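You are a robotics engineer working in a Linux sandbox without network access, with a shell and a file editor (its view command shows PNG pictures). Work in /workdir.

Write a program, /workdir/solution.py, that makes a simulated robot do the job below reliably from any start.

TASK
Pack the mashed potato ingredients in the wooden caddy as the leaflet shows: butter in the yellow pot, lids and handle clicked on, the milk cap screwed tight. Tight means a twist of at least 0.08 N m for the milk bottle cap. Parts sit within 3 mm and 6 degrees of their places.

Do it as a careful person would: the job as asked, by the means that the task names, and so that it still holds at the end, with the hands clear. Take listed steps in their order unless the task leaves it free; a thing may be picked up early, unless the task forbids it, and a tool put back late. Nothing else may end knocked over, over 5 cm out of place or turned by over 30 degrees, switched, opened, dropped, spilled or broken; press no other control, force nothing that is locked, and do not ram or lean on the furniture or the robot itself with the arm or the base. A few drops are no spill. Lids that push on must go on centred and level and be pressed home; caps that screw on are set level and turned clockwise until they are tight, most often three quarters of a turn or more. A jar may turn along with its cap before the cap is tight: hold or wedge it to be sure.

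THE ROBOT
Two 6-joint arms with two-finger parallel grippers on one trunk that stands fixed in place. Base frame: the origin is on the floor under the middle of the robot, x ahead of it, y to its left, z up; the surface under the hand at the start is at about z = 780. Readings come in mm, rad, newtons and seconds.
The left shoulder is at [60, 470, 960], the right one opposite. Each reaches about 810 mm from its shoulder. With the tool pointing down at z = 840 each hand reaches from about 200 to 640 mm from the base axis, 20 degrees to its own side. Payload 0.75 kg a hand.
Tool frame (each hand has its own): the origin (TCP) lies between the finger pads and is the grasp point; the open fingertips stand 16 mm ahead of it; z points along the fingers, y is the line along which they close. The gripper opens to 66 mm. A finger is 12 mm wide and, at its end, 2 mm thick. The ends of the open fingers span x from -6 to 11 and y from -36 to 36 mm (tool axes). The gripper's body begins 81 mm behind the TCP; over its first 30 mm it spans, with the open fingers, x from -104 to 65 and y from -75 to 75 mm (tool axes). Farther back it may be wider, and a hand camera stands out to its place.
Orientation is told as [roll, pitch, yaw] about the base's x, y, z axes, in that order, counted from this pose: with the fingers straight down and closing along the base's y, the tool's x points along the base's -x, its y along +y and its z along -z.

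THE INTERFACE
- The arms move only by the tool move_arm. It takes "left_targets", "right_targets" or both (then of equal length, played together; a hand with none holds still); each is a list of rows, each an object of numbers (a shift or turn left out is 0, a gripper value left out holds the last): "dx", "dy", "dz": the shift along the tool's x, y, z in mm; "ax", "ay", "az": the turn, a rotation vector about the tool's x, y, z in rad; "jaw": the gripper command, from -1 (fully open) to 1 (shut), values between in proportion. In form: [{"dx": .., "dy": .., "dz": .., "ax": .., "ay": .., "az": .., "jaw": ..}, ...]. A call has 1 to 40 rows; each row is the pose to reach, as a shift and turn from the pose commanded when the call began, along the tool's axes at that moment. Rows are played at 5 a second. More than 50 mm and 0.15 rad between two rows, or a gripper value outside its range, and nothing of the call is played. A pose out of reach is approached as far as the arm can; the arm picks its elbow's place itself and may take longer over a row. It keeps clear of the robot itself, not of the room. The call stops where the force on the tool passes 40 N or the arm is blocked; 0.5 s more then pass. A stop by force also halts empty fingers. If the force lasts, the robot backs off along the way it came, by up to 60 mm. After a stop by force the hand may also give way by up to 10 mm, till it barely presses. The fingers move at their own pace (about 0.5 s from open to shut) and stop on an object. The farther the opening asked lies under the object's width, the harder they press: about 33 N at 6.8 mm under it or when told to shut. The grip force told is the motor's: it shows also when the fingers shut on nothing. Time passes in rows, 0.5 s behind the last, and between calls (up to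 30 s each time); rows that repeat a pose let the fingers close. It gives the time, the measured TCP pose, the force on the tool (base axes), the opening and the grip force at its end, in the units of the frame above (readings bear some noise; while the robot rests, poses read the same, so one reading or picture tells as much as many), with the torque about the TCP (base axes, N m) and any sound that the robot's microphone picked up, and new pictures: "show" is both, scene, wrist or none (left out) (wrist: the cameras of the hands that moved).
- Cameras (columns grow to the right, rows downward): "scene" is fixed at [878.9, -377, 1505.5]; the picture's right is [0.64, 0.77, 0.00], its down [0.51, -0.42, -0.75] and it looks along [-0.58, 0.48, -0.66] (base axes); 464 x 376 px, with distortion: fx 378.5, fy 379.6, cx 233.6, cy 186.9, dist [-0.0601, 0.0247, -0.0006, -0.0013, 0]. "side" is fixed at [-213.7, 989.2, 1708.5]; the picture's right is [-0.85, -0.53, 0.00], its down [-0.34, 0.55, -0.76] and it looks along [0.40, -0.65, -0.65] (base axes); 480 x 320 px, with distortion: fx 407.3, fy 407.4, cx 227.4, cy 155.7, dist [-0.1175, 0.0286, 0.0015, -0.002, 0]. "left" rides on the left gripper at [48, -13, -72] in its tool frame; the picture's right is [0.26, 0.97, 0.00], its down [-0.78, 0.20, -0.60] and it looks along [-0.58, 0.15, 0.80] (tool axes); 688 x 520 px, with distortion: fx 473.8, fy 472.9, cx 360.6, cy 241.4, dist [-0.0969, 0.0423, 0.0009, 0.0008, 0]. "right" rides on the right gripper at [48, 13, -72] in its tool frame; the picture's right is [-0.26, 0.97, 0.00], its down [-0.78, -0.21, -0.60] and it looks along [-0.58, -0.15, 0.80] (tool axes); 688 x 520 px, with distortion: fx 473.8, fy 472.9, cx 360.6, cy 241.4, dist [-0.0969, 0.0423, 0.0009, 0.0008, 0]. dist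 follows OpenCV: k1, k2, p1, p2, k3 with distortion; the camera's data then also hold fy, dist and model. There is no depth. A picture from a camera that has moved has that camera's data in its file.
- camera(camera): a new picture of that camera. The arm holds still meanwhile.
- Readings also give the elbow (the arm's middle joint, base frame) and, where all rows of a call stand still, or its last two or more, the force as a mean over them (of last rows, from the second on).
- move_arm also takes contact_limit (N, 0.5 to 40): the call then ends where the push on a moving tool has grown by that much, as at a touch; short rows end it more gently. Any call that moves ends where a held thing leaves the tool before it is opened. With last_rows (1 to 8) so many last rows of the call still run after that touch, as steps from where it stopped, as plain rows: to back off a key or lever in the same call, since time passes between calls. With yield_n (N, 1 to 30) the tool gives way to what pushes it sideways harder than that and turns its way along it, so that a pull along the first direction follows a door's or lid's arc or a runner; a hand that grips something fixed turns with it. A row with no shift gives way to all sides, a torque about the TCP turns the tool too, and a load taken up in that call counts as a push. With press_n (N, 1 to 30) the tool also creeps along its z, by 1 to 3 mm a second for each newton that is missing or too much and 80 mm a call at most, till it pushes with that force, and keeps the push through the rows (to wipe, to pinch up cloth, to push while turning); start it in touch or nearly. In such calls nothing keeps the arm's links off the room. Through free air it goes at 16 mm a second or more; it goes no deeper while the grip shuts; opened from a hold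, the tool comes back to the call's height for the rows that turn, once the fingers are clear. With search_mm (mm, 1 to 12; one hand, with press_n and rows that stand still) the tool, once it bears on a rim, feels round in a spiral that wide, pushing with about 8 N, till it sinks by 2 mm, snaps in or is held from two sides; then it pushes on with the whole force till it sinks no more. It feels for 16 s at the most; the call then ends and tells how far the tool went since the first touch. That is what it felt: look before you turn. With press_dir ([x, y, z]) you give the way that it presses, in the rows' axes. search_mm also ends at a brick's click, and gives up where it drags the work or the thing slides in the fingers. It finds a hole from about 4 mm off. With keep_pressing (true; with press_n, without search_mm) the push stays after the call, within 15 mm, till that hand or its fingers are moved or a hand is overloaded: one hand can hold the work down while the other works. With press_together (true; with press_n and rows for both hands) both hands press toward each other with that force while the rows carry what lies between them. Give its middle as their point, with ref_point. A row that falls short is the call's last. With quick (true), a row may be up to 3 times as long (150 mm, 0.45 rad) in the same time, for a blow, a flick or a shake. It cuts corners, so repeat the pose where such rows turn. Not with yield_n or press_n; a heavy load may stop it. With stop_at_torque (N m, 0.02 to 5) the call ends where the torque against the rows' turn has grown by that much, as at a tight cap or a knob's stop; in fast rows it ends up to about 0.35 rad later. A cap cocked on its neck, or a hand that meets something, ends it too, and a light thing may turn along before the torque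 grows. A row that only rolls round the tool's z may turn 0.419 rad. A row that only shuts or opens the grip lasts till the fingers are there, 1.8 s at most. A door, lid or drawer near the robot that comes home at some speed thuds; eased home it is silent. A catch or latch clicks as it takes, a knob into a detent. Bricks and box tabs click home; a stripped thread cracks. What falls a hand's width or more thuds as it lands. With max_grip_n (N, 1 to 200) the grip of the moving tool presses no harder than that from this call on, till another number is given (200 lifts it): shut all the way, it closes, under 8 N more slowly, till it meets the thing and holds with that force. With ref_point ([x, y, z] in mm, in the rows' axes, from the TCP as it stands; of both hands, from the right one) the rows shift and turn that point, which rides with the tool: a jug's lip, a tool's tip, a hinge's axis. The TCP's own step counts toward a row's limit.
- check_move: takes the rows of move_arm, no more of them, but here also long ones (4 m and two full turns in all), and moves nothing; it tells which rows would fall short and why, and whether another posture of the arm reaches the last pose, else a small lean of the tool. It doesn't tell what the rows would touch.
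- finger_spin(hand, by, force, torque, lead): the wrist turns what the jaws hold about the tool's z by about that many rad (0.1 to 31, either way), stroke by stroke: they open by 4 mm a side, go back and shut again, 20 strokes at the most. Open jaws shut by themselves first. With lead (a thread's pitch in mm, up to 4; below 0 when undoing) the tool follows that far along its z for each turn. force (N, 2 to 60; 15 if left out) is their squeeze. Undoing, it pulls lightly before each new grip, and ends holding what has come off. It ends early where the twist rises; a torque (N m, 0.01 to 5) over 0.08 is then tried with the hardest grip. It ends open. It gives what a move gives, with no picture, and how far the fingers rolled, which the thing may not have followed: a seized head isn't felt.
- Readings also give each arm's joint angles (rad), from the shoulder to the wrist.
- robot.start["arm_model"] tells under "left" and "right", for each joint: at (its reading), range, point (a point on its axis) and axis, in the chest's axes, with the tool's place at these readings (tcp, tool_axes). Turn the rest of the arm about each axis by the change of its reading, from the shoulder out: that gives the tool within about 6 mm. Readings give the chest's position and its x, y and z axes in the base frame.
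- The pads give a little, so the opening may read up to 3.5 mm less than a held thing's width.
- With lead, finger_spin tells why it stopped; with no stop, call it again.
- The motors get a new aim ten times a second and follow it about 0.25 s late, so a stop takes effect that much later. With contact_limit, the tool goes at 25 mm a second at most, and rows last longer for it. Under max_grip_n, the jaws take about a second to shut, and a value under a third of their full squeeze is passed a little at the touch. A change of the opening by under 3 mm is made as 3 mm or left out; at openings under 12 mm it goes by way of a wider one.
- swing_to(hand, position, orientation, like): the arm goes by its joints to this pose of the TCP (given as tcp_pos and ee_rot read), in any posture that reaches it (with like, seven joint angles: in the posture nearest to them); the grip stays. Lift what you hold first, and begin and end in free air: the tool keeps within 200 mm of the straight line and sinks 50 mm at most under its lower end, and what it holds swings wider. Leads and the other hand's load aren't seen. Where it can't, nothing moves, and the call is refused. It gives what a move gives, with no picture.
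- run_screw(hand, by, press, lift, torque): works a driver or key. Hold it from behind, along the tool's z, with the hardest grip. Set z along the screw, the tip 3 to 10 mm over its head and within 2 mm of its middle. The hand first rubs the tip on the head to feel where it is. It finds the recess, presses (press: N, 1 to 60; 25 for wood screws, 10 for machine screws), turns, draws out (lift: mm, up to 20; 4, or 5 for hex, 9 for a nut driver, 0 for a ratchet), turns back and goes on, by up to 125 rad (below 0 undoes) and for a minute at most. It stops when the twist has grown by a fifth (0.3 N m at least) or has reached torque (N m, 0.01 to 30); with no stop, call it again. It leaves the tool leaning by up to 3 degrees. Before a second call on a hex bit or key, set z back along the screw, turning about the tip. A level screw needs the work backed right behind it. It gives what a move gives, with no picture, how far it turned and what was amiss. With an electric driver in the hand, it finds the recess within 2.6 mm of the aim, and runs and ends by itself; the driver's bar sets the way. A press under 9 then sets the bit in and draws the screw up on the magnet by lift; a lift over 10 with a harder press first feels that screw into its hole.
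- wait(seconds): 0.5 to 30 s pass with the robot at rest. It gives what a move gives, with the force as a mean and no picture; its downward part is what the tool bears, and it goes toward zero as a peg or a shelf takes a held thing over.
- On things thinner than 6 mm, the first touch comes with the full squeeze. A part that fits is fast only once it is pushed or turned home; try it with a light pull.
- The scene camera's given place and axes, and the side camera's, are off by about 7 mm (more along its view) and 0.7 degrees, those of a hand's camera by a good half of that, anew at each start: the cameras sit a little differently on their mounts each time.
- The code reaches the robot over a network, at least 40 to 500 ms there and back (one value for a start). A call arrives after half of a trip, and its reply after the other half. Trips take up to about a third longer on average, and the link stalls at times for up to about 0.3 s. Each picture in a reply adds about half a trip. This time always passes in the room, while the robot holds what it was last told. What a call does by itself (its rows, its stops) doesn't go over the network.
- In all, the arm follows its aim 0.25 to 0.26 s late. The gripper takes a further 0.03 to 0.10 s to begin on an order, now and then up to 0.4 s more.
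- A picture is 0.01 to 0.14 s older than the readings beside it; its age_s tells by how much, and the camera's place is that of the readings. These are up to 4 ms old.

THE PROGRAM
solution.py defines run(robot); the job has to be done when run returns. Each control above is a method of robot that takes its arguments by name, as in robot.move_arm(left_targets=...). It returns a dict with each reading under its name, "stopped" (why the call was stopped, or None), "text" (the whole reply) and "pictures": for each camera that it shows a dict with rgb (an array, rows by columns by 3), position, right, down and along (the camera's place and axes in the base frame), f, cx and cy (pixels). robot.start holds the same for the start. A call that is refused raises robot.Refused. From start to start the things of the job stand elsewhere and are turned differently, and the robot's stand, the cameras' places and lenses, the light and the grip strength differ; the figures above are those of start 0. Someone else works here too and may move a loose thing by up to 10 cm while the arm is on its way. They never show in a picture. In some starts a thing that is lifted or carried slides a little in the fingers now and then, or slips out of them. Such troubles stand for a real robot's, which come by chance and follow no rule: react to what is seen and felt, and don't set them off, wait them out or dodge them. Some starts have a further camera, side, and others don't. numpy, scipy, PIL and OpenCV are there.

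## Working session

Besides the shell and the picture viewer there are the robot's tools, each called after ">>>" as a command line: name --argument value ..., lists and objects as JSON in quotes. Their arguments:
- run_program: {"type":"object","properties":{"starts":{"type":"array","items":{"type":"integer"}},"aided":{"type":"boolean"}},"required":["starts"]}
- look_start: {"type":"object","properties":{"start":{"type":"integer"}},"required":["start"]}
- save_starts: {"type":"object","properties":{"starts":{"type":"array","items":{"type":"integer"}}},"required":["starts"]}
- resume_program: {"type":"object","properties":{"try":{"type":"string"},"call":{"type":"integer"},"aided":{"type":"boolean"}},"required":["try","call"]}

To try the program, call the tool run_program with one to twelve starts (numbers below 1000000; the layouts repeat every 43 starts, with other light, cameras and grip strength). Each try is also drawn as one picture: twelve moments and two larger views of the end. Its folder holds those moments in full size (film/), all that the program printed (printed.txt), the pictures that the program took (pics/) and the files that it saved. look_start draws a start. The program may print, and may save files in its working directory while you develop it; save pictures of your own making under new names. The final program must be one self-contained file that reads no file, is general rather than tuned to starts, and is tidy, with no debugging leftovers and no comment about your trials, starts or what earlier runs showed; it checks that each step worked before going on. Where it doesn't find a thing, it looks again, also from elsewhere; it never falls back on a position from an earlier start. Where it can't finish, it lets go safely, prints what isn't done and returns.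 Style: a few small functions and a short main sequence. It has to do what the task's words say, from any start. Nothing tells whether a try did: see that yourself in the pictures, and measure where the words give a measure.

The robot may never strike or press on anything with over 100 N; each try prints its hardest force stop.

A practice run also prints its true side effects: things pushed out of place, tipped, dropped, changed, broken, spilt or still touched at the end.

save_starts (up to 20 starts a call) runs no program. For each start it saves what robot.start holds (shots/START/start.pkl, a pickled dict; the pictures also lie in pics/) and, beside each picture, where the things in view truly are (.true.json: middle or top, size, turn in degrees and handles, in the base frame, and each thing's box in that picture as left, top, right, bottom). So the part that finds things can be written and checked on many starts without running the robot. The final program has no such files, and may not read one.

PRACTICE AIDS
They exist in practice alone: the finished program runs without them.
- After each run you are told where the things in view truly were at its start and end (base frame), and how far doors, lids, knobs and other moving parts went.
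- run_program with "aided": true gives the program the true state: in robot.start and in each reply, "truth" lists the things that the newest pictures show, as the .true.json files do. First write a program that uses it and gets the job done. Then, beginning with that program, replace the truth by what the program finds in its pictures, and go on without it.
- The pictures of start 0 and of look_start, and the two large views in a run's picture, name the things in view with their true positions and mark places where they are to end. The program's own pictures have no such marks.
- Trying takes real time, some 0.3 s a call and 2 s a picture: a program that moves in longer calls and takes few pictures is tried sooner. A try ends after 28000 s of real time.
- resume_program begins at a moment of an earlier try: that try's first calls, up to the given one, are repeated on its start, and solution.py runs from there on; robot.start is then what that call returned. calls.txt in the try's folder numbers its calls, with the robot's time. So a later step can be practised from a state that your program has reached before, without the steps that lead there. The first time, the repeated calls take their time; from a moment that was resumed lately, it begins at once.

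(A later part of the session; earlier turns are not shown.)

```bash
cd /workdir && cat final.sh; ./final.sh; wc -l solution.py; sed -n 1,245p solution.py; grep -n "print(" solution.py; grep -n "#" solution.py | grep -v "# ----" | head -30
```

```text
#!/bin/bash
# builds the final solution.py (no dev lines) and lists names that are used only once
cd /workdir
cat src/*.py | grep -v '# dev$' > ${1:-solution.py}
python3 - ${1:-solution.py} <<'PY'
import ast,sys,re,collections,builtins
src=open(sys.argv[1]).read(); t=ast.parse(src)
load=collections.Counter(); store=set()
for n in ast.walk(t):
    if isinstance(n,ast.Name): (load.update([n.id]) if isinstance(n.ctx,ast.Load) else store.add(n.id))
    elif isinstance(n,ast.Attribute): (load.update([n.attr]) if isinstance(n.ctx,ast.Load) else store.add(n.attr))
    elif isinstance(n,(ast.FunctionDef,ast.ClassDef)): store.add(n.name)
    elif isinstance(n,ast.alias): store.add(n.asname or n.name)
    elif isinstance(n,ast.arg): store.add(n.arg)
    elif isinstance(n,ast.ExceptHandler) and n.name: store.add(n.name)
print('unused',sorted(s for s in store if not load[s] and not s.startswith('_')))
print('undefined',sorted({n.id for n in ast.walk(t) if isinstance(n,ast.Name)}-store-set(dir(builtins))))
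L=src.split('\n'); print(len(L),'lines, longest',max(map(len,L)))
F=sorted(((n.end_lineno-n.lineno+1,n.name) for n in ast.walk(t) if isinstance(n,ast.FunctionDef)),reverse=True); print(len(F),F[:5])
PY
unused ['run']
undefined []
2041 lines, longest 124
215 [(28, 'route'), (25, 'spot'), (25, 'rests'), (21, 'watch'), (21, 'slot_in')]
2040 solution.py
"""Packs the mash kit into its caddy, in the order of the leaflet.

All places are in the caddy's frame (mm): the origin lies under the caddy's middle on the board's top, x points away
from the robot, y to its left, z up. Each arm learns its own errors from pictures of the caddy and the board.
"""
from collections import namedtuple
from contextlib import suppress
from copy import copy
from functools import cached_property, lru_cache, partial
from itertools import chain, islice, product, takewhile
from operator import itemgetter

import cv2
import numpy as np
from scipy.spatial import ConvexHull
from scipy.spatial.transform import Rotation


# ---------------------------------------------------------------- poses

X, Y, Z = np.eye(3)
first = itemgetter(0)
DOWN = np.diag([-1.0, 1.0, -1.0])


def turn(vector):
    return cv2.Rodrigues(np.asarray(vector, float))[0]


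def pose(place=(0, 0, 0), axes=np.eye(3)):
    T = np.eye(4)
    T[:3, :3], T[:3, 3] = axes, place
    return T


def inverse(T):
    return pose(-T[:3, :3].T @ T[:3, 3], T[:3, :3].T)


def apply(T, points):
    return points @ T[:3, :3].T + T[:3, 3]


def from_twist(x):
    return pose(x[:3], turn(x[3:]))


def to_twist(T):
    return np.concatenate([T[:3, 3], Rotation.from_matrix(T[:3, :3]).as_rotvec()])


def shifted(T, by):
    return pose(T[:3, 3] + by, T[:3, :3])


def between(A, B, share):
    return A @ from_twist(to_twist(inverse(A) @ B) * share)


def strides(A, B, length, angle):
    """How many steps of at most that length and angle lie between two poses."""
    move = to_twist(inverse(A) @ B)
    return max(np.linalg.norm(move[:3]) / length, np.linalg.norm(move[3:]) / angle)


def spins(T, step):
    """The poses that T takes as it turns round its own z in such steps."""
    return T @ np.array([pose(axes=turn(spin * Z)) for spin in np.arange(0, 6.28, step)])


def levelled(T, height):
    """The upright pose nearest to T at that height."""
    return pose([*T[:2, 3], height], turn(np.arctan2(T[1, 0] - T[0, 1], T[0, 0] + T[1, 1]) * Z))


def unit(v):
    return v / (np.linalg.norm(v, axis=-1, keepdims=True) + 1e-12)


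def angle_between(a, b):
    return np.arccos(np.clip(unit(a) @ unit(b), -1, 1))


def spread(*deviations):
    return np.diag(np.square(deviations))


def in_outer_frame(T, covariance):
    """A twist's covariance in the frame T, told in the frame that T is given in."""
    R = T[:3, :3]
    A = np.block([[R, np.cross(T[:3, 3], R.T).T], [np.zeros((3, 3)), R]])
    return A @ covariance @ A.T


def slopes(function, x, steps):
    """The Jacobian of a pose-valued function, as twists in the outer frame."""
    back = inverse(function(x))
    return np.array([to_twist(function(x + d) @ back) / step for d, step in zip(np.diag(steps), steps)]).T


# ---------------------------------------------------------------- shapes

class Solid:
    """A convex body, for hiding and for collisions."""

    def __init__(self, corners):
        self.corners = np.array(corners, float)
        hull = ConvexHull(self.corners)
        self.planes = hull.equations[np.unique(hull.equations.round(4), axis=0, return_index=True)[1]]
        self.facets = self.corners[hull.simplices]

    def moved(self, T):
        solid = copy(self)
        solid.corners, solid.facets, solid.planes = apply(T, self.corners), apply(T, self.facets), self.planes @ inverse(T)
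        return solid

    def dots(self, gap):
        """Points on the surface, about that far apart."""
        found = [self.corners]
        for facet in self.facets:
            n = int(np.linalg.norm(facet - np.roll(facet, 1, axis=0), axis=1).max() / gap) + 1
            found.append(np.array([(i, j, n - i - j) for i in range(n + 1) for j in range(n + 1 - i)]) @ facet / n)
        found = np.vstack(found)
        return found[np.unique(np.round(found / gap), axis=0, return_index=True)[1]]

    def distance(self, points):
        return (points @ self.planes[:, :3].T + self.planes[:, 3]).max(-1)

    def hides(self, eye, points, grown):
        a = self.planes[:, :3] @ eye + self.planes[:, 3] - grown
        b = points @ self.planes[:, :3].T + self.planes[:, 3] - grown
        t = a / (a - b + 1e-12)
        enter = np.where((a > 0) & (b < 0), t, 0).max(1)
        leave = np.where((a < 0) & (b > 0), t, 1).min(1)
        return (enter < leave) & ~((a > 0) & (b > 0)).any(1)


class Shape:
    """Solids, edge samples (point, direction) and the cones whose outlines show as edges."""

    def __init__(self, solids=(), lines=(), cones=()):
        self.solids, self.lines, self.cones = list(solids), list(lines), list(cones)

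    def __add__(self, other):
        return Shape(self.solids + other.solids, self.lines + other.lines, self.cones + other.cones)

    def moved(self, T):
        return Shape([solid.moved(T) for solid in self.solids],
                     [np.c_[apply(T, rows[:, :3]), rows[:, 3:] @ T[:3, :3].T] for rows in self.lines],
                     [(T @ own, *sizes) for own, *sizes in self.cones])

    def edges(self, eye):
        found = list(self.lines)
        for T, r0, z0, r1, z1 in self.cones:
            x, y, z = apply(inverse(T), eye)
            cosine = (r0 + (r1 - r0) / (z1 - z0) * (z - z0)) / max(np.hypot(x, y), 1e-6)
            for side in (1, -1) if abs(cosine) < 1 else ():
                angle = np.arctan2(y, x) + side * np.arccos(cosine)
                out = np.array([np.cos(angle), np.sin(angle), 0])
                found.append(line(apply(T, r0 * out + z0 * Z), apply(T, r1 * out + z1 * Z), 3))
        return np.vstack(found)

    def hides(self, eye, points, grown=-0.4):
        hidden = np.zeros(len(points), bool)
        for solid in self.solids:
            hidden |= solid.hides(eye, points, grown)
        return hidden

    def clearance(self, points, enough):
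        """The least distance to the points, or `enough` if it is more."""
        for solid in self.solids:
            near = ((points > solid.corners.min(0) - enough) & (points < solid.corners.max(0) + enough)).all(1)
            enough = solid.distance(points[near]).min(initial=enough)
        return enough

    def dots(self, gap):
        return np.vstack([solid.dots(gap) for solid in self.solids])


def clearance(points, bodies, enough=15.0):
    """The least distance between points and (shape, pose) pairs, or `enough` if it is more."""
    for shape, T in bodies:
        own = apply(T, np.vstack([solid.corners for solid in shape.solids]))
        near = ((points > own.min(0) - enough) & (points < own.max(0) + enough)).all(1)
        if near.any():
            enough = shape.clearance(apply(inverse(T), points[near]), enough)
    return enough


def line(a, b, gap):
    a, b = np.array(a, float), np.array(b, float)
    n = max(int(np.linalg.norm(b - a) / gap), 1)
    return np.c_[a + np.outer((np.arange(n) + 0.5) / n, b - a), np.tile(unit(b - a), (n, 1))]


def circle(radius, z, n, T=np.eye(4)):
    angle = np.arange(n) * 2 * np.pi / n
    out = np.c_[np.cos(angle), np.sin(angle), np.zeros(n)]
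    return np.c_[apply(T, radius * out + z * Z), np.cross(Z, out) @ T[:3, :3].T]


def corners(xs, ys, zs):
    return np.array([[x, y, z] for x in xs for y in ys for z in zs], float)


def frame(xs, ys, z, gap):
    ring = corners(xs, ys, [z])[[0, 1, 3, 2]]
    return [line(a, b, gap) for a, b in zip(ring, np.roll(ring, 1, axis=0))]


def block(xs, ys, zs):
    return Shape([Solid(corners(xs, ys, zs))])


def box(xs, ys, zs, gap=3):
    uprights = [line(c, [c[0], c[1], zs[1]], gap) for c in corners(xs, ys, zs[:1])]
    return block(xs, ys, zs) + Shape(lines=frame(xs, ys, zs[0], gap) + frame(xs, ys, zs[1], gap) + uprights)


def prism(outline, ys):
    """A solid from an outline of (x, z) pairs."""
    return Shape([Solid([[x, y, z] for x, z in outline for y in ys])])


def turned(profile, rims, T=np.eye(4)):
    """A body of revolution from (radius, height) pairs; rims are the circles that show as edges."""
    shape = Shape(lines=[circle(r, z, int(10 + 1.4 * r), T) for r, z in rims])
    for (r0, z0), (r1, z1) in zip(profile, profile[1:]):
        if z1 > z0:
            ends = np.vstack([circle(r0, z0, 16, T), circle(r1, z1, 16, T)])[:, :3]
            shape += Shape([Solid(ends)], cones=[(T, r0, z0, r1, z1)])
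    return shape


def rod(a, b, radius, rimmed):
    """A cylinder between two points of the plane y = 0."""
    x, _, z = np.subtract(b, a)
    profile = [(radius, 0), (radius, np.hypot(x, z))]
    return turned(profile, profile * rimmed, pose(a, turn(np.arctan2(x, z) * Y)))


# ---------------------------------------------------------------- the kit and the gripper

BOARD_X, BOARD_Y, TABLE = (-115.2, 175.2), (-420, 420), -12
WALL_TOP, FLOOR, SOCKET_Y, POST_X = 32.8, 6, 125.4, 145
2002:            print("Trying again:", trouble)
2037:        print("The caddy is packed.")
2039:        print(f"Given up: {trouble}. Still to pack: {[part.name for part in bench.parts if not part.packed]}")
312:    leniency = 0  # how much fainter than usual it may show, as white does on marble
313:    leans = [(0, np.eye(4))]  # how the closing fingers may turn it, with a cost for each
314:    play, swings = np.zeros((6, 6)), ()  # how it may roll in the fingers, and the angles by which a knock may swing it
315:    strays = [pose(by) for by in corners((-12, 0, 12), (-12, 0, 12), [0])]  # where to look if it is not quite in its place
503:COLOURS = {  # log(red / green), log(blue / green) and log(green), less those of the board: middle and spread
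757:    # kinematics
814:    # calibration
839:    # motion
```

```bash
cd /workdir && sed -n 1,112p src/c_view.py; df -h /workdir | tail -1; du -sh runs
```

```text
# ---------------------------------------------------------------- pictures

WOOD = np.array([0.16, -0.33, 5.1])
COLOURS = {  # log(red / green), log(blue / green) and log(green), less those of the board: middle and spread
    "green": ((-0.72, -0.36, -0.3), (0.22, 0.16, 0.8)), "blue": ((-0.66, 0.74, -0.5), (0.2, 0.2, 0.8)),
    "purple": ((0.2, 0.86, -0.8), (0.13, 0.2, 0.8)), "yellow": ((0.05, -1.15, 0), (0.12, 0.42, 0.8)),
    "red": ((0.88, 0.02, -1), (0.22, 0.16, 0.8)), "white": ((-0.12, 0.25, 0.15), (0.08, 0.14, 0.5)),
    "dark": ((-0.1, 0.25, -1.1), (0.1, 0.14, 0.4)), "butter": ((-0.1, -0.13, 0.3), (0.055, 0.13, 0.3)),
    "steel": ((-0.14, 0.3, -0.4), (0.09, 0.14, 0.8)), "wood": ((0, -0.04, -0.1), (0.12, 0.17, 0.8)),
    "shaded butter": ((-0.05, -0.18, -0.5), (0.1, 0.14, 1)),
}


class View:
    """One picture of a hand's camera, with the camera's pose and the fingers that stand in front of it."""

    def __init__(self, picture, mount, gap):
        self.rgb = picture["rgb"]
        self.size = np.array(self.rgb.shape[1::-1])
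        self.focal = np.array([picture["f"], picture.get("fy", picture["f"])])
        self.centre = np.array([picture["cx"], picture["cy"]])
        self.lens = np.array(picture.get("dist", np.zeros(5)))
        self.pose, self.mount, self.gap = np.eye(4), mount, gap
        self.fingers = finger_shape(gap)
        self.covers, self.wood, self.mask, self.maps = [], WOOD, 1, {}
        logs = np.log(cv2.GaussianBlur(self.rgb.astype(np.float32), (0, 0), 0.7) + 30)
        grey = logs.mean(2, keepdims=True)
        self.layers = np.dstack([0.6 * grey, 2 * (logs - grey)])
        logs = np.log(cv2.pyrDown(self.rgb.astype(np.float32)) + 8)
        self.tints = np.dstack([logs[..., ::2] - logs[..., 1:2], logs[..., 1]])

    def pixels(self, points):
        """Where points in the camera's frame fall in the picture."""
        x = points[..., :2] / np.maximum(points[..., 2:], 1e-3)
        r2 = np.minimum((x * x).sum(-1, keepdims=True), 4)
        k1, k2, p1, p2 = self.lens[:4]
        skew = 2 * (x[..., :1] * p2 + x[..., 1:] * p1)
        return (x * (1 + k1 * r2 + k2 * r2 * r2 + skew) + r2 * [p2, p1]) * self.focal + self.centre

    def frames(self, points):
        uv = self.pixels(points)
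        return (points[..., 2] > 15) & ((uv > 4) & (uv < self.size - 5)).all(-1)

    def sees(self, points, bodies):
        """Which points lie in the picture, hidden neither by the fingers nor by the (shape, pose) pairs."""
        seen = self.frames(apply(inverse(self.pose), points))
        for shape, T, grown in [(self.fingers, self.pose @ inverse(self.mount), 0.7)] + [(*b, -0.4) for b in bodies]:
            back = inverse(T)
            seen[seen] = ~shape.hides(apply(back, self.pose[:3, 3]), apply(back, points[seen]), grown)
        return seen

    def shown(self, shape, T, bodies):
        """The edge samples of a shape that are to be seen."""
        edges = shape.edges(apply(inverse(T), self.pose[:3, 3]))
        return edges[self.sees(apply(T, edges[:, :3]), [(shape, T), *bodies])]

    def cells(self, points):
        """Rows and columns, in the maps of half size, of points in the camera's frame."""
        uv = np.clip(self.pixels(points) / 2 + 0.5, 0, self.size / 2 - 1).astype(int)
        return uv[..., 1], uv[..., 0]

    def sample(self, layer, points):
        return layer[self.cells(points)] * self.frames(points)

    def clear(self, bodies=()):
        """A map of half size: 0 where the fingers or the (shape, pose) pairs are, else 1."""
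        mask = np.ones(self.tints.shape[:2], np.uint8)
        for shape, T in [(self.fingers, self.pose @ inverse(self.mount)), *bodies]:
            for solid in shape.solids:
                points = apply(inverse(self.pose) @ T, solid.dots(15) if shape is self.fingers else solid.corners)
                points = points[points[:, 2] > np.maximum(np.hypot(*points[:, :2].T) / 2, 5)]
                if len(points) > 2:
                    cv2.fillConvexPoly(mask, cv2.convexHull((self.pixels(points) / 2).astype(np.int32)), 0)
        return cv2.erode(mask, np.ones((3, 3), np.uint8))

    @cached_property
    def edge_maps(self):
        """Maps of half size that tell, for eight directions, whether an edge that runs that way is near."""
        dx, dy = (cv2.Sobel(self.layers, -1, k, 1 - k, scale=0.25) for k in (1, 0))
        whole, maps = np.linalg.norm(np.dstack([dx, dy]), axis=2), []
        for angle in np.arange(8) * np.pi / 8:
            slope = np.linalg.norm(dy * np.float32(np.cos(angle)) - dx * np.float32(np.sin(angle)), axis=2)
            strong = np.clip(slope / 0.06 - 0.25, 0, 1) * (slope > 0.9 * whole)
            maps.append(cv2.pyrDown(cv2.dilate(cv2.blur(strong, (2, 2)), np.ones((5, 5), np.uint8))))
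        return np.array(maps)

    def evidence(self, colour, points, tangents):
        """How much the picture has of a colour, or of an "edge" along the tangents, at points; and which it shows."""
        cells = self.cells(points)
        seen = self.frames(points) * self.mask[cells]
        if colour == "edge":
            along = tangents[..., :2] * points[..., 2:] - points[..., :2] * tangents[..., 2:]
            ways = np.round(np.arctan2(along[..., 1], along[..., 0]) * 8 / np.pi).astype(int) % 8
            return self.edge_maps[(ways, *cells)], seen
        return self.likeness(colour)[cells], seen

    def likeness(self, colour):
        """A map of half size that tells, from 0 to 1, where the picture has that colour."""
        if colour not in self.maps:
            middle, width = COLOURS[colour]
            self.maps[colour] = np.exp(-0.5 * (((self.tints - self.wood - middle) / width) ** 2).sum(2))
        return self.maps[colour]

    def balance(self, bodies):
        """Takes the board's colour as the measure for all others, if enough of it shows."""
        spots = corners(range(-105, 170, 15), [y for y in range(-410, 411, 15) if abs(y) > 140], [0])
        spots = spots[self.sees(spots, bodies)]
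        tints = self.tints[self.cells(apply(inverse(self.pose), spots))]
        tints = tints[(np.abs(tints - WOOD) < (0.2, 0.22, 0.7)).all(1)]
        if len(tints) > 40:
/dev/vda        252G   18G   64G  22% /
16G	runs
```

```bash
cd /workdir && cp solution.py final_060.py && md5sum solution.py
```

```text
6d465edef9fd532dafe3c9d447b5c2a6  solution.py
```

>>> run_program --starts '[42,1001,1002,1003,1004,1005,1006,1007,1008,1009,1010,1011]' --aided false

```text
start 42: the program ran to its end; ended at 1929 s after 749 calls; force stops 0; side effects: none; picture: runs/060_start42/film.png
truly, at the start (base frame, mm): long divider middle [560.0, -230.0, 811.0], turned -90.0 degrees; short divider middle [515.0, -230.0, 811.0], turned -90.0 degrees; short divider middle [470.0, -230.0, 811.0], turned -90.0 degrees; garlic pot middle [365.0, 410.0, 820.0], turned 69.0 degrees; celery leaves pot middle [353.0, 340.0, 820.0], turned -90.0 degrees; cream cheese pot middle [353.0, 255.0, 820.0], turned -90.0 degrees; butter pot middle [446.0, 488.0, 815.0], turned -12.0 degrees; butter cube middle [443.0, 340.0, 804.0], turned -78.0 degrees; small milk bottle middle [363.0, -145.0, 837.0], turned -90.0 degrees; salt shaker middle [408.0, -270.0, 823.0], turned -90.0 degrees; pepper shaker middle [408.0, -332.0, 823.0], turned -90.0 degrees; purple pot lid middle [533.0, 340.0, 798.0], turned -90.0 degrees; green pot lid middle [443.0, 255.0, 798.0], turned -90.0 degrees; blue pot lid middle [533.0, 425.0, 798.0], turned -90.0 degrees; yellow pot lid middle [533.0, 255.0, 798.0], turned -90.0 degrees; milk bottle cap middle [348.0, -215.0, 799.0], turned -90.0 degrees
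truly, at the end (base frame, mm): long divider middle [411.0, 55.0, 817.0], turned -89.0 degrees; short divider middle [413.0, 18.0, 817.0], turned -179.0 degrees; short divider middle [411.0, 92.0, 817.0], turned 1.0 degrees; garlic pot middle [373.0, 128.0, 826.0], turned 43.0 degrees; celery leaves pot middle [374.0, 53.0, 826.0], turned -100.0 degrees; cream cheese pot middle [447.0, 130.0, 826.0], turned -104.0 degrees; butter pot middle [448.0, 55.0, 826.0], turned 178.0 degrees; butter cube middle [445.0, 60.0, 826.0], turned -148.0 degrees; small milk bottle middle [450.0, -20.0, 843.0], turned -29.0 degrees; salt shaker middle [376.0, -4.0, 829.0], turned -47.0 degrees; pepper shaker middle [377.0, -37.0, 829.0], turned -30.0 degrees; purple pot lid middle [373.0, 128.0, 853.0], turned -126.0 degrees; green pot lid middle [374.0, 53.0, 853.0], turned -149.0 degrees; blue pot lid middle [447.0, 130.0, 853.0], turned -128.0 degrees; yellow pot lid middle [448.0, 55.0, 853.0], turned -113.0 degrees; milk bottle cap middle [450.0, -20.0, 885.0], turned 123.0 degrees
Trying again: the left hand was stopped: stopped in row 14 (left hand): the held thing left the tool; the commanded pose is now the measured one
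The caddy is packed.

start 1001: the program ran to its end; ended at 1874 s after 722 calls; force stops 0; side effects: none; picture: runs/060_start1001/film.png
truly, at the start (base frame, mm): long divider middle [510.0, -230.0, 811.0], turned -90.0 degrees; short divider middle [465.0, -230.0, 811.0], turned -90.0 degrees; short divider middle [420.0, -230.0, 811.0], turned -90.0 degrees; garlic pot middle [286.0, 422.0, 820.0], turned -9.0 degrees; celery leaves pot middle [303.0, 340.0, 820.0], turned -90.0 degrees; cream cheese pot middle [303.0, 255.0, 820.0], turned -90.0 degrees; butter pot middle [385.0, 415.0, 820.0], turned -55.0 degrees; butter cube middle [393.0, 340.0, 804.0], turned -78.0 degrees; small milk bottle middle [313.0, -145.0, 837.0], turned -90.0 degrees; salt shaker middle [358.0, -270.0, 823.0], turned -90.0 degrees; pepper shaker middle [322.0, -410.0, 811.0], turned 14.0 degrees; purple pot lid middle [483.0, 340.0, 798.0], turned -90.0 degrees; green pot lid middle [393.0, 255.0, 798.0], turned -90.0 degrees; blue pot lid middle [483.0, 466.0, 798.0], turned 101.0 degrees; yellow pot lid middle [483.0, 255.0, 798.0], turned -90.0 degrees; milk bottle cap middle [298.0, -215.0, 799.0], turned -90.0 degrees
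truly, at the end (base frame, mm): long divider middle [361.0, 56.0, 817.0], turned -89.0 degrees; short divider middle [363.0, 19.0, 817.0], turned -179.0 degrees; short divider middle [361.0, 92.0, 817.0], turned 1.0 degrees; garlic pot middle [324.0, 128.0, 826.0], turned -36.0 degrees; celery leaves pot middle [324.0, 55.0, 826.0], turned -106.0 degrees; cream cheese pot middle [397.0, 130.0, 826.0], turned -85.0 degrees; butter pot middle [399.0, 56.0, 826.0], turned -95.0 degrees; butter cube middle [399.0, 59.0, 826.0], turned -145.0 degrees; small milk bottle middle [399.0, -20.0, 843.0], turned -124.0 degrees; salt shaker middle [327.0, -2.0, 829.0], turned -25.0 degrees; pepper shaker middle [327.0, -37.0, 829.0], turned 84.0 degrees; purple pot lid middle [324.0, 128.0, 853.0], turned -131.0 degrees; green pot lid middle [324.0, 55.0, 853.0], turned -144.0 degrees; blue pot lid middle [397.0, 130.0, 853.0], turned 61.0 degrees; yellow pot lid middle [399.0, 56.0, 853.0], turned -108.0 degrees; milk bottle cap middle [399.0, -20.0, 885.0], turned 67.0 degrees
Trying again: the pepper top is not where it was, or out of reach
The caddy is packed.

start 1002: the program ran to its end; ended at 2100 s after 863 calls; force stops 0; side effects: none; picture: runs/060_start1002/film.png
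truly, at the start (base frame, mm): long divider middle [660.0, -380.0, 811.0], turned -90.0 degrees; short divider middle [615.0, -380.0, 811.0], turned -90.0 degrees; short divider middle [570.0, -380.0, 811.0], turned -90.0 degrees; garlic pot middle [469.0, 300.0, 820.0], turned 13.0 degrees; celery leaves pot middle [453.0, 190.0, 820.0], turned -90.0 degrees; cream cheese pot middle [453.0, 105.0, 820.0], turned -90.0 degrees; butter pot middle [559.0, 275.0, 820.0], turned -164.0 degrees; butter cube middle [543.0, 190.0, 804.0], turned -78.0 degrees; small milk bottle middle [463.0, -295.0, 837.0], turned -90.0 degrees; salt shaker middle [508.0, -420.0, 823.0], turned -90.0 degrees; pepper shaker middle [530.0, -562.0, 811.0], turned -125.0 degrees; purple pot lid middle [633.0, 190.0, 798.0], turned -90.0 degrees; green pot lid middle [543.0, 105.0, 798.0], turned -90.0 degrees; blue pot lid middle [633.0, 275.0, 798.0], turned -90.0 degrees; yellow pot lid middle [633.0, 105.0, 798.0], turned -90.0 degrees; milk bottle cap middle [465.0, -549.0, 787.0], turned -131.0 degrees
truly, at the end (base frame, mm): long divider middle [514.0, -94.0, 817.0], turned -88.0 degrees; short divider middle [516.0, -131.0, 817.0], turned -178.0 degrees; short divider middle [513.0, -57.0, 817.0], turned -178.0 degrees; garlic pot middle [476.0, -21.0, 826.0], turned 35.0 degrees; celery leaves pot middle [478.0, -96.0, 826.0], turned -7.0 degrees; cream cheese pot middle [549.0, -18.0, 826.0], turned -49.0 degrees; butter pot middle [551.0, -92.0, 826.0], turned -102.0 degrees; butter cube middle [550.0, -94.0, 826.0], turned -149.0 degrees; small milk bottle middle [553.0, -166.0, 843.0], turned 4.0 degrees; salt shaker middle [481.0, -153.0, 829.0], turned -5.0 degrees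; pepper shaker middle [482.0, -186.0, 829.0], turned -29.0 degrees; purple pot lid middle [476.0, -21.0, 853.0], turned -95.0 degrees; green pot lid middle [478.0, -96.0, 853.0], turned -101.0 degrees; blue pot lid middle [549.0, -18.0, 853.0], turned -160.0 degrees; yellow pot lid middle [551.0, -92.0, 853.0], turned -69.0 degrees; milk bottle cap middle [553.0, -166.0, 885.0], turned -151.0 degrees
Trying again: the yellow lid is not where it was, or out of reach
Trying again: the green lid is not where it was, or out of reach
The caddy is packed.

start 1003: the program ran to its end; ended at 1978 s after 767 calls; force stops 0; side effects: none; picture: runs/060_start1003/film.png
truly, at the start (base frame, mm): long divider middle [460.0, -330.0, 811.0], turned -90.0 degrees; short divider middle [415.0, -330.0, 811.0], turned -90.0 degrees; short divider middle [370.0, -330.0, 811.0], turned -90.0 degrees; garlic pot middle [253.0, 325.0, 820.0], turned -90.0 degrees; celery leaves pot middle [253.0, 240.0, 820.0], turned -90.0 degrees; cream cheese pot middle [253.0, 155.0, 820.0], turned -90.0 degrees; butter pot middle [355.0, 337.0, 820.0], turned -53.0 degrees; butter cube middle [343.0, 240.0, 804.0], turned -78.0 degrees; small milk bottle middle [263.0, -245.0, 837.0], turned -90.0 degrees; salt shaker middle [308.0, -370.0, 823.0], turned -90.0 degrees; pepper shaker middle [348.0, -512.0, 811.0], turned -116.0 degrees; purple pot lid middle [433.0, 240.0, 798.0], turned -90.0 degrees; green pot lid middle [343.0, 155.0, 798.0], turned -90.0 degrees; blue pot lid middle [433.0, 325.0, 798.0], turned -90.0 degrees; yellow pot lid middle [433.0, 155.0, 798.0], turned -90.0 degrees; milk bottle cap middle [271.0, -501.0, 787.0], turned 51.0 degrees
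truly, at the end (base frame, mm): long divider middle [311.0, -47.0, 817.0], turned -89.0 degrees; short divider middle [313.0, -85.0, 817.0], turned -179.0 degrees; short divider middle [311.0, -10.0, 817.0], turned -179.0 degrees; garlic pot middle [273.0, 24.0, 826.0], turned -97.0 degrees; celery leaves pot middle [276.0, -50.0, 826.0], turned -87.0 degrees; cream cheese pot middle [347.0, 26.0, 826.0], turned -97.0 degrees; butter pot middle [348.0, -46.0, 826.0], turned -112.0 degrees; butter cube middle [346.0, -43.0, 826.0], turned -61.0 degrees; small milk bottle middle [350.0, -120.0, 843.0], turned -111.0 degrees; salt shaker middle [277.0, -105.0, 829.0], turned -17.0 degrees; pepper shaker middle [276.0, -139.0, 829.0], turned -32.0 degrees; purple pot lid middle [273.0, 24.0, 853.0], turned -116.0 degrees; green pot lid middle [276.0, -50.0, 853.0], turned -106.0 degrees; blue pot lid middle [347.0, 26.0, 853.0], turned -130.0 degrees; yellow pot lid middle [348.0, -46.0, 853.0], turned -100.0 degrees; milk bottle cap middle [350.0, -120.0, 885.0], turned -57.0 degrees
Trying again: the salt top is not where it was, or out of reach
The caddy is packed.

start 1004: the program ran to its end; ended at 1875 s after 715 calls; force stops 0; side effects: none; picture: runs/060_start1004/film.png
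truly, at the start (base frame, mm): long divider middle [460.0, -330.0, 811.0], turned -90.0 degrees; short divider middle [415.0, -330.0, 811.0], turned -90.0 degrees; short divider middle [370.0, -330.0, 811.0], turned -90.0 degrees; garlic pot middle [274.0, 362.0, 820.0], turned 167.0 degrees; celery leaves pot middle [253.0, 240.0, 820.0], turned -90.0 degrees; cream cheese pot middle [253.0, 155.0, 820.0], turned -90.0 degrees; butter pot middle [343.0, 325.0, 820.0], turned -90.0 degrees; butter cube middle [343.0, 240.0, 804.0], turned -78.0 degrees; small milk bottle middle [263.0, -245.0, 837.0], turned -90.0 degrees; salt shaker middle [276.0, -523.0, 794.0], turned -177.0 degrees; pepper shaker middle [318.0, -515.0, 811.0], turned 160.0 degrees; purple pot lid middle [433.0, 240.0, 798.0], turned -90.0 degrees; green pot lid middle [343.0, 155.0, 798.0], turned -90.0 degrees; blue pot lid middle [424.0, 378.0, 796.0], turned 47.0 degrees; yellow pot lid middle [433.0, 155.0, 798.0], turned -90.0 degrees; milk bottle cap middle [248.0, -315.0, 799.0], turned -90.0 degrees
truly, at the end (base frame, mm): long divider middle [313.0, -48.0, 817.0], turned -89.0 degrees; short divider middle [314.0, -85.0, 817.0], turned -179.0 degrees; short divider middle [313.0, -12.0, 817.0], turned -179.0 degrees; garlic pot middle [274.0, 24.0, 826.0], turned 154.0 degrees; celery leaves pot middle [276.0, -49.0, 826.0], turned -84.0 degrees; cream cheese pot middle [348.0, 27.0, 826.0], turned -79.0 degrees; butter pot middle [349.0, -47.0, 826.0], turned -74.0 degrees; butter cube middle [347.0, -46.0, 826.0], turned -58.0 degrees; small milk bottle middle [353.0, -123.0, 843.0], turned -107.0 degrees; salt shaker middle [278.0, -106.0, 829.0], turned 95.0 degrees;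 pepper shaker middle [279.0, -140.0, 829.0], turned -106.0 degrees; purple pot lid middle [274.0, 24.0, 853.0], turned -120.0 degrees; green pot lid middle [276.0, -49.0, 853.0], turned -84.0 degrees; blue pot lid middle [348.0, 27.0, 853.0], turned -55.0 degrees; yellow pot lid middle [349.0, -47.0, 853.0], turned -102.0 degrees; milk bottle cap middle [353.0, -123.0, 885.0], turned 76.0 degrees
The caddy is packed.

start 1005: the program ran to its end; ended at 1289 s after 454 calls; force stops 21, the hardest at 48 N; side effects: caddy cross1 on the floor; picture: runs/060_start1005/film.png
truly, at the start (base frame, mm): long divider middle [610.0, -330.0, 811.0], turned -90.0 degrees; short divider middle [565.0, -330.0, 811.0], turned -90.0 degrees; short divider middle [520.0, -330.0, 811.0], turned -90.0 degrees; garlic pot middle [390.0, 388.0, 815.0], turned 34.0 degrees; celery leaves pot middle [403.0, 240.0, 820.0], turned -90.0 degrees; cream cheese pot middle [403.0, 155.0, 820.0], turned -90.0 degrees; butter pot middle [493.0, 325.0, 820.0], turned -90.0 degrees; butter cube middle [493.0, 240.0, 804.0], turned -78.0 degrees; small milk bottle middle [413.0, -245.0, 837.0], turned -90.0 degrees; salt shaker middle [476.0, -222.0, 823.0], turned -86.0 degrees; pepper shaker middle [359.0, -490.0, 811.0], turned 8.0 degrees; purple pot lid middle [583.0, 240.0, 798.0], turned -90.0 degrees; green pot lid middle [493.0, 155.0, 798.0], turned -90.0 degrees; blue pot lid middle [582.0, 375.0, 797.0], turned -75.0 degrees; yellow pot lid middle [583.0, 155.0, 798.0], turned -90.0 degrees; milk bottle cap middle [398.0, -315.0, 799.0], turned -90.0 degrees
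truly, at the end (base frame, mm): long divider middle [426.0, -82.0, 817.0], turned -83.0 degrees; short divider middle [567.0, -328.0, 811.0], turned -90.0 degrees; short divider middle [354.0, -122.0, 2.0], turned 62.0 degrees; garlic pot middle [392.0, 393.0, 814.0], turned 33.0 degrees; celery leaves pot middle [405.0, 242.0, 820.0], turned -90.0 degrees; cream cheese pot middle [405.0, 157.0, 820.0], turned -90.0 degrees; butter pot middle [495.0, 327.0, 820.0], turned -90.0 degrees; butter cube middle [495.0, 242.0, 804.0], turned -78.0 degrees; small milk bottle middle [415.0, -243.0, 837.0], turned -90.0 degrees; salt shaker middle [478.0, -220.0, 823.0], turned -86.0 degrees; pepper shaker middle [359.0, -490.0, 811.0], turned 8.0 degrees; purple pot lid middle [585.0, 242.0, 798.0], turned -90.0 degrees; green pot lid middle [495.0, 157.0, 798.0], turned -90.0 degrees; blue pot lid middle [583.0, 380.0, 796.0], turned -75.0 degrees; yellow pot lid middle [585.0, 157.0, 798.0], turned -90.0 degrees; milk bottle cap middle [400.0, -313.0, 799.0], turned -90.0 degrees
Trying again: the left short divider does not go in
Trying again: the right hand was stopped: stopped in row 9 (right hand): the force on the tool passed its limit at 47 N (the readings are from after the stop); the commanded pose is now the measured one
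Trying again: the right hand was stopped: stopped in row 8 (right hand): the force on the tool passed its limit at 44 N (the readings are from after the stop); the commanded pose is now the measured one
Trying again: the right hand was stopped: stopped in row 9 (right hand): the force on the tool passed its limit at 45 N (the readings are from after the stop); the commanded pose is now the measured one
Trying again: the right hand was stopped: stopped in row 8 (right hand): the force on the tool passed its limit at 45 N (the readings are from after the stop); the commanded pose is now the measured one
Trying again: the right hand was stopped: stopped in row 9 (right hand): the force on the tool passed its limit at 43 N (the readings are from after the stop); the commanded pose is now the measured one
Trying again: the right hand was stopped: stopped in row 10 (right hand): the force on the tool passed its limit at 43 N (the readings are from after the stop); the commanded pose is now the measured one
Trying again: the right hand was stopped: stopped in row 9 (right hand): the force on the tool passed its limit at 47 N (the readings are from after the stop); the commanded pose is now the measured one
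Trying again: the right hand was stopped: stopped in row 11 (right hand): the force on the tool passed its limit at 42 N (the readings are from after the stop); the commanded pose is now the measured one
Trying again: the right hand was stopped: stopped in row 9 (right hand): the force on the tool passed its limit at 42 N (the readings are from after the stop); the commanded pose is now the measured one
Trying again: the right hand was stopped: stopped in row 12 (right hand): the force on the tool passed its limit at 42 N (the readings are from after the stop); the commanded pose is now the measured one
Trying again: the left short divider is not where it was, or out of reach
Given up: the left short divider does not come to sit in its place. Still to pack: ['left short divider', 'right short divider', 'yellow pot', 'green pot', 'blue pot', 'purple pot', 'butter', 'yellow lid', 'green lid', 'blue lid', 'purple lid', 'milk bottle', 'milk cap', 'salt', 'pepper', 'salt top', 'pepper top', 'handle']

start 1006: the program ran to its end; ended at 1878 s after 753 calls; force stops 0; side effects: none; picture: runs/060_start1006/film.png
truly, at the start (base frame, mm): long divider middle [610.0, -280.0, 811.0], turned -90.0 degrees; short divider middle [565.0, -280.0, 811.0], turned -90.0 degrees; short divider middle [520.0, -280.0, 811.0], turned -90.0 degrees; garlic pot middle [383.0, 402.0, 820.0], turned 155.0 degrees; celery leaves pot middle [403.0, 290.0, 820.0], turned -90.0 degrees; cream cheese pot middle [403.0, 205.0, 820.0], turned -90.0 degrees; butter pot middle [485.0, 389.0, 820.0], turned -128.0 degrees; butter cube middle [493.0, 290.0, 804.0], turned -78.0 degrees; small milk bottle middle [413.0, -195.0, 837.0], turned -90.0 degrees; salt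 shaker middle [480.0, -174.0, 823.0], turned -88.0 degrees; pepper shaker middle [458.0, -382.0, 823.0], turned -90.0 degrees; purple pot lid middle [583.0, 290.0, 798.0], turned -90.0 degrees; green pot lid middle [493.0, 205.0, 798.0], turned -90.0 degrees; blue pot lid middle [586.0, 391.0, 798.0], turned -30.0 degrees; yellow pot lid middle [583.0, 205.0, 798.0], turned -90.0 degrees; milk bottle cap middle [398.0, -265.0, 799.0], turned -90.0 degrees
truly, at the end (base frame, mm): long divider middle [462.0, 2.0, 817.0], turned -88.0 degrees; short divider middle [464.0, -36.0, 817.0], turned -178.0 degrees; short divider middle [461.0, 38.0, 817.0], turned -178.0 degrees; garlic pot middle [423.0, 74.0, 826.0], turned 128.0 degrees; celery leaves pot middle [424.0, 0.0, 826.0], turned -118.0 degrees; cream cheese pot middle [497.0, 77.0, 826.0], turned -83.0 degrees; butter pot middle [499.0, 4.0, 826.0], turned -117.0 degrees; butter cube middle [496.0, 5.0, 826.0], turned -46.0 degrees; small milk bottle middle [502.0, -72.0, 843.0], turned 0.0 degrees; salt shaker middle [428.0, -56.0, 829.0], turned -56.0 degrees; pepper shaker middle [428.0, -91.0, 829.0], turned -23.0 degrees; purple pot lid middle [423.0, 74.0, 853.0], turned -120.0 degrees; green pot lid middle [424.0, 0.0, 853.0], turned -98.0 degrees; blue pot lid middle [497.0, 77.0, 853.0], turned -21.0 degrees; yellow pot lid middle [499.0, 4.0, 853.0], turned -49.0 degrees; milk bottle cap middle [502.0, -72.0, 885.0], turned 168.0 degrees
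The caddy is packed.

start 1007: the program ran to its end; ended at 2054 s after 801 calls; force stops 0; side effects: none; picture: runs/060_start1007/film.png
truly, at the start (base frame, mm): long divider middle [610.0, -230.0, 811.0], turned -90.0 degrees; short divider middle [565.0, -230.0, 811.0], turned -90.0 degrees; short divider middle [520.0, -230.0, 811.0], turned -90.0 degrees; garlic pot middle [387.0, 466.0, 820.0], turned 35.0 degrees; celery leaves pot middle [403.0, 340.0, 820.0], turned -90.0 degrees; cream cheese pot middle [403.0, 255.0, 820.0], turned -90.0 degrees; butter pot middle [479.0, 463.0, 820.0], turned -124.0 degrees; butter cube middle [493.0, 340.0, 804.0], turned -78.0 degrees; small milk bottle middle [413.0, -145.0, 837.0], turned -90.0 degrees; salt shaker middle [357.0, -9.0, 823.0], turned -103.0 degrees; pepper shaker middle [368.0, -421.0, 794.0], turned -179.0 degrees; purple pot lid middle [583.0, 340.0, 798.0], turned -90.0 degrees; green pot lid middle [493.0, 255.0, 798.0], turned -90.0 degrees; blue pot lid middle [572.0, 453.0, 798.0], turned 160.0 degrees; yellow pot lid middle [583.0, 255.0, 798.0], turned -90.0 degrees; milk bottle cap middle [398.0, -215.0, 799.0], turned -90.0 degrees
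truly, at the end (base frame, mm): long divider middle [463.0, 55.0, 817.0], turned -89.0 degrees; short divider middle [464.0, 18.0, 817.0], turned -179.0 degrees; short divider middle [463.0, 91.0, 817.0], turned 1.0 degrees; garlic pot middle [424.0, 128.0, 826.0], turned -10.0 degrees; celery leaves pot middle [426.0, 53.0, 826.0], turned -107.0 degrees; cream cheese pot middle [500.0, 129.0, 826.0], turned -112.0 degrees; butter pot middle [500.0, 56.0, 826.0], turned -134.0 degrees; butter cube middle [502.0, 59.0, 826.0], turned -134.0 degrees; small milk bottle middle [500.0, -19.0, 843.0], turned -14.0 degrees; salt shaker middle [428.0, -4.0, 829.0], turned -87.0 degrees; pepper shaker middle [429.0, -37.0, 829.0], turned -40.0 degrees; purple pot lid middle [424.0, 128.0, 853.0], turned -117.0 degrees; green pot lid middle [426.0, 53.0, 853.0], turned -124.0 degrees; blue pot lid middle [500.0, 129.0, 853.0], turned 119.0 degrees; yellow pot lid middle [500.0, 56.0, 853.0], turned -122.0 degrees; milk bottle cap middle [500.0, -19.0, 885.0], turned -105.0 degrees
Trying again: the yellow lid is not where it was, or out of reach
The caddy is packed.

start 1008: the program ran to its end; ended at 2022 s after 809 calls; force stops 0; side effects: none; picture: runs/060_start1008/film.png
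truly, at the start (base frame, mm): long divider middle [560.0, -330.0, 811.0], turned -90.0 degrees; short divider middle [515.0, -330.0, 811.0], turned -90.0 degrees; short divider middle [470.0, -330.0, 811.0], turned -90.0 degrees; garlic pot middle [332.0, 340.0, 820.0], turned 142.0 degrees; celery leaves pot middle [353.0, 240.0, 820.0], turned -90.0 degrees; cream cheese pot middle [353.0, 155.0, 820.0], turned -90.0 degrees; butter pot middle [429.0, 334.0, 820.0], turned 25.0 degrees; butter cube middle [443.0, 240.0, 804.0], turned -78.0 degrees; small milk bottle middle [363.0, -245.0, 837.0], turned -90.0 degrees; salt shaker middle [408.0, -370.0, 823.0], turned -90.0 degrees; pepper shaker middle [492.0, -492.0, 811.0], turned 165.0 degrees; purple pot lid middle [533.0, 240.0, 798.0], turned -90.0 degrees; green pot lid middle [443.0, 155.0, 798.0], turned -90.0 degrees; blue pot lid middle [533.0, 325.0, 798.0], turned -90.0 degrees; yellow pot lid middle [533.0, 155.0, 798.0], turned -90.0 degrees; milk bottle cap middle [348.0, -315.0, 799.0], turned -90.0 degrees
truly, at the end (base frame, mm): long divider middle [412.0, -44.0, 817.0], turned -89.0 degrees; short divider middle [413.0, -82.0, 817.0], turned -179.0 degrees; short divider middle [411.0, -8.0, 817.0], turned -179.0 degrees; garlic pot middle [373.0, 28.0, 826.0], turned 119.0 degrees; celery leaves pot middle [375.0, -46.0, 826.0], turned -61.0 degrees; cream cheese pot middle [448.0, 30.0, 826.0], turned -89.0 degrees; butter pot middle [448.0, -45.0, 826.0], turned -51.0 degrees; butter cube middle [448.0, -45.0, 826.0], turned -59.0 degrees; small milk bottle middle [452.0, -117.0, 843.0], turned -92.0 degrees; salt shaker middle [377.0, -102.0, 829.0], turned -18.0 degrees; pepper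 shaker middle [378.0, -137.0, 829.0], turned -117.0 degrees; purple pot lid middle [373.0, 28.0, 853.0], turned -127.0 degrees; green pot lid middle [375.0, -46.0, 853.0], turned -102.0 degrees; blue pot lid middle [448.0, 30.0, 853.0], turned -120.0 degrees; yellow pot lid middle [448.0, -45.0, 853.0], turned -39.0 degrees; milk bottle cap middle [452.0, -117.0, 885.0], turned 80.0 degrees
Trying again: the purple lid is not where it was, or out of reach
The caddy is packed.

start 1009: the program ran to its end; ended at 2013 s after 731 calls; force stops 0; side effects: none; picture: runs/060_start1009/film.png
truly, at the start (base frame, mm): long divider middle [510.0, -230.0, 811.0], turned -90.0 degrees; short divider middle [465.0, -230.0, 811.0], turned -90.0 degrees; short divider middle [420.0, -230.0, 811.0], turned -90.0 degrees; garlic pot middle [316.0, 518.0, 805.0], turned 180.0 degrees; celery leaves pot middle [303.0, 340.0, 820.0], turned -90.0 degrees; cream cheese pot middle [303.0, 255.0, 820.0], turned -90.0 degrees; butter pot middle [393.0, 425.0, 820.0], turned -90.0 degrees; butter cube middle [538.0, 209.0, 804.0], turned 88.0 degrees; small milk bottle middle [313.0, -145.0, 837.0], turned -90.0 degrees; salt shaker middle [262.0, -401.0, 811.0], turned -152.0 degrees; pepper shaker middle [325.0, -396.0, 811.0], turned 152.0 degrees; purple pot lid middle [483.0, 340.0, 798.0], turned -90.0 degrees; green pot lid middle [393.0, 255.0, 798.0], turned -90.0 degrees; blue pot lid middle [486.0, 465.0, 798.0], turned -26.0 degrees; yellow pot lid middle [483.0, 255.0, 798.0], turned -90.0 degrees; milk bottle cap middle [412.0, -119.0, 799.0], turned -82.0 degrees
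truly, at the end (base frame, mm): long divider middle [364.0, 51.0, 817.0], turned -88.0 degrees; short divider middle [366.0, 14.0, 817.0], turned -178.0 degrees; short divider middle [364.0, 87.0, 817.0], turned 1.0 degrees; garlic pot middle [326.0, 123.0, 826.0], turned -115.0 degrees; celery leaves pot middle [328.0, 49.0, 826.0], turned -91.0 degrees; cream cheese pot middle [401.0, 125.0, 826.0], turned -97.0 degrees; butter pot middle [402.0, 51.0, 826.0], turned -134.0 degrees; butter cube middle [403.0, 55.0, 826.0], turned 111.0 degrees; small milk bottle middle [403.0, -23.0, 843.0], turned -104.0 degrees; salt shaker middle [330.0, -7.0, 829.0], turned -77.0 degrees; pepper shaker middle [331.0, -42.0, 829.0], turned -149.0 degrees; purple pot lid middle [326.0, 123.0, 853.0], turned -130.0 degrees; green pot lid middle [328.0, 49.0, 853.0], turned -83.0 degrees; blue pot lid middle [401.0, 125.0, 853.0], turned -80.0 degrees; yellow pot lid middle [402.0, 51.0, 853.0], turned -117.0 degrees; milk bottle cap middle [403.0, -23.0, 885.0], turned 66.0 degrees
The caddy is packed.

start 1010: the program ran to its end; ended at 1989 s after 707 calls; force stops 0; side effects: none; picture: runs/060_start1010/film.png
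truly, at the start (base frame, mm): long divider middle [460.0, -180.0, 811.0], turned -90.0 degrees; short divider middle [415.0, -180.0, 811.0], turned -90.0 degrees; short divider middle [370.0, -180.0, 811.0], turned -90.0 degrees; garlic pot middle [245.0, 575.0, 805.0], turned -179.0 degrees; celery leaves pot middle [253.0, 390.0, 820.0], turned -90.0 degrees; cream cheese pot middle [253.0, 305.0, 820.0], turned -90.0 degrees; butter pot middle [335.0, 514.0, 820.0], turned -19.0 degrees; butter cube middle [343.0, 390.0, 804.0], turned -78.0 degrees; small milk bottle middle [263.0, -95.0, 837.0], turned -90.0 degrees; salt shaker middle [308.0, -220.0, 823.0], turned -90.0 degrees; pepper shaker middle [328.0, -356.0, 811.0], turned -133.0 degrees; purple pot lid middle [433.0, 390.0, 798.0], turned -90.0 degrees; green pot lid middle [343.0, 305.0, 798.0], turned -90.0 degrees; blue pot lid middle [426.0, 506.0, 798.0], turned -152.0 degrees; yellow pot lid middle [433.0, 305.0, 798.0], turned -90.0 degrees; milk bottle cap middle [248.0, -165.0, 799.0], turned -90.0 degrees
truly, at the end (base frame, mm): long divider middle [313.0, 102.0, 817.0], turned -90.0 degrees; short divider middle [313.0, 65.0, 817.0], turned -180.0 degrees; short divider middle [313.0, 139.0, 817.0], turned 0.0 degrees; garlic pot middle [276.0, 176.0, 826.0], turned 139.0 degrees; celery leaves pot middle [275.0, 101.0, 826.0], turned -105.0 degrees; cream cheese pot middle [350.0, 176.0, 826.0], turned -110.0 degrees; butter pot middle [351.0, 101.0, 826.0], turned -94.0 degrees; butter cube middle [351.0, 103.0, 826.0], turned -179.0 degrees; small milk bottle middle [350.0, 27.0, 843.0], turned -111.0 degrees; salt shaker middle [276.0, 44.0, 829.0], turned -68.0 degrees;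 pepper shaker middle [277.0, 11.0, 829.0], turned -62.0 degrees; purple pot lid middle [276.0, 176.0, 853.0], turned -128.0 degrees; green pot lid middle [275.0, 101.0, 853.0], turned -141.0 degrees; blue pot lid middle [350.0, 176.0, 853.0], turned 154.0 degrees; yellow pot lid middle [351.0, 101.0, 853.0], turned -110.0 degrees; milk bottle cap middle [350.0, 27.0, 885.0], turned 77.0 degrees
The caddy is packed.

start 1011: the program ran to its end; ended at 2171 s after 790 calls; force stops 0; side effects: none; picture: runs/060_start1011/film.png
truly, at the start (base frame, mm): long divider middle [610.0, -230.0, 811.0], turned -90.0 degrees; short divider middle [565.0, -230.0, 811.0], turned -90.0 degrees; short divider middle [520.0, -230.0, 811.0], turned -90.0 degrees; garlic pot middle [376.0, 437.0, 820.0], turned 1.0 degrees; celery leaves pot middle [403.0, 340.0, 820.0], turned -90.0 degrees; cream cheese pot middle [403.0, 255.0, 820.0], turned -90.0 degrees; butter pot middle [517.0, 459.0, 820.0], turned 89.0 degrees; butter cube middle [493.0, 340.0, 804.0], turned -78.0 degrees; small milk bottle middle [434.0, -415.0, 825.0], turned -13.0 degrees; salt shaker middle [577.0, -117.0, 823.0], turned -66.0 degrees; pepper shaker middle [458.0, -332.0, 823.0], turned -90.0 degrees; purple pot lid middle [583.0, 340.0, 798.0], turned -90.0 degrees; green pot lid middle [493.0, 255.0, 798.0], turned -90.0 degrees; blue pot lid middle [583.0, 425.0, 798.0], turned -90.0 degrees; yellow pot lid middle [583.0, 255.0, 798.0], turned -90.0 degrees; milk bottle cap middle [398.0, -215.0, 799.0], turned -90.0 degrees
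truly, at the end (base frame, mm): long divider middle [464.0, 53.0, 817.0], turned -90.0 degrees; short divider middle [465.0, 16.0, 817.0], turned -180.0 degrees; short divider middle [464.0, 89.0, 817.0], turned 0.0 degrees; garlic pot middle [426.0, 127.0, 826.0], turned -38.0 degrees; celery leaves pot middle [427.0, 53.0, 826.0], turned -104.0 degrees; cream cheese pot middle [501.0, 127.0, 826.0], turned -124.0 degrees; butter pot middle [501.0, 53.0, 826.0], turned 50.0 degrees; butter cube middle [499.0, 53.0, 826.0], turned -134.0 degrees; small milk bottle middle [503.0, -22.0, 843.0], turned 109.0 degrees; salt shaker middle [428.0, -5.0, 829.0], turned -26.0 degrees; pepper shaker middle [428.0, -39.0, 829.0], turned -30.0 degrees; purple pot lid middle [426.0, 127.0, 853.0], turned -119.0 degrees; green pot lid middle [427.0, 53.0, 853.0], turned -123.0 degrees; blue pot lid middle [501.0, 127.0, 853.0], turned -138.0 degrees; yellow pot lid middle [501.0, 53.0, 853.0], turned -106.0 degrees; milk bottle cap middle [503.0, -22.0, 885.0], turned -77.0 degrees
The caddy is packed.
```

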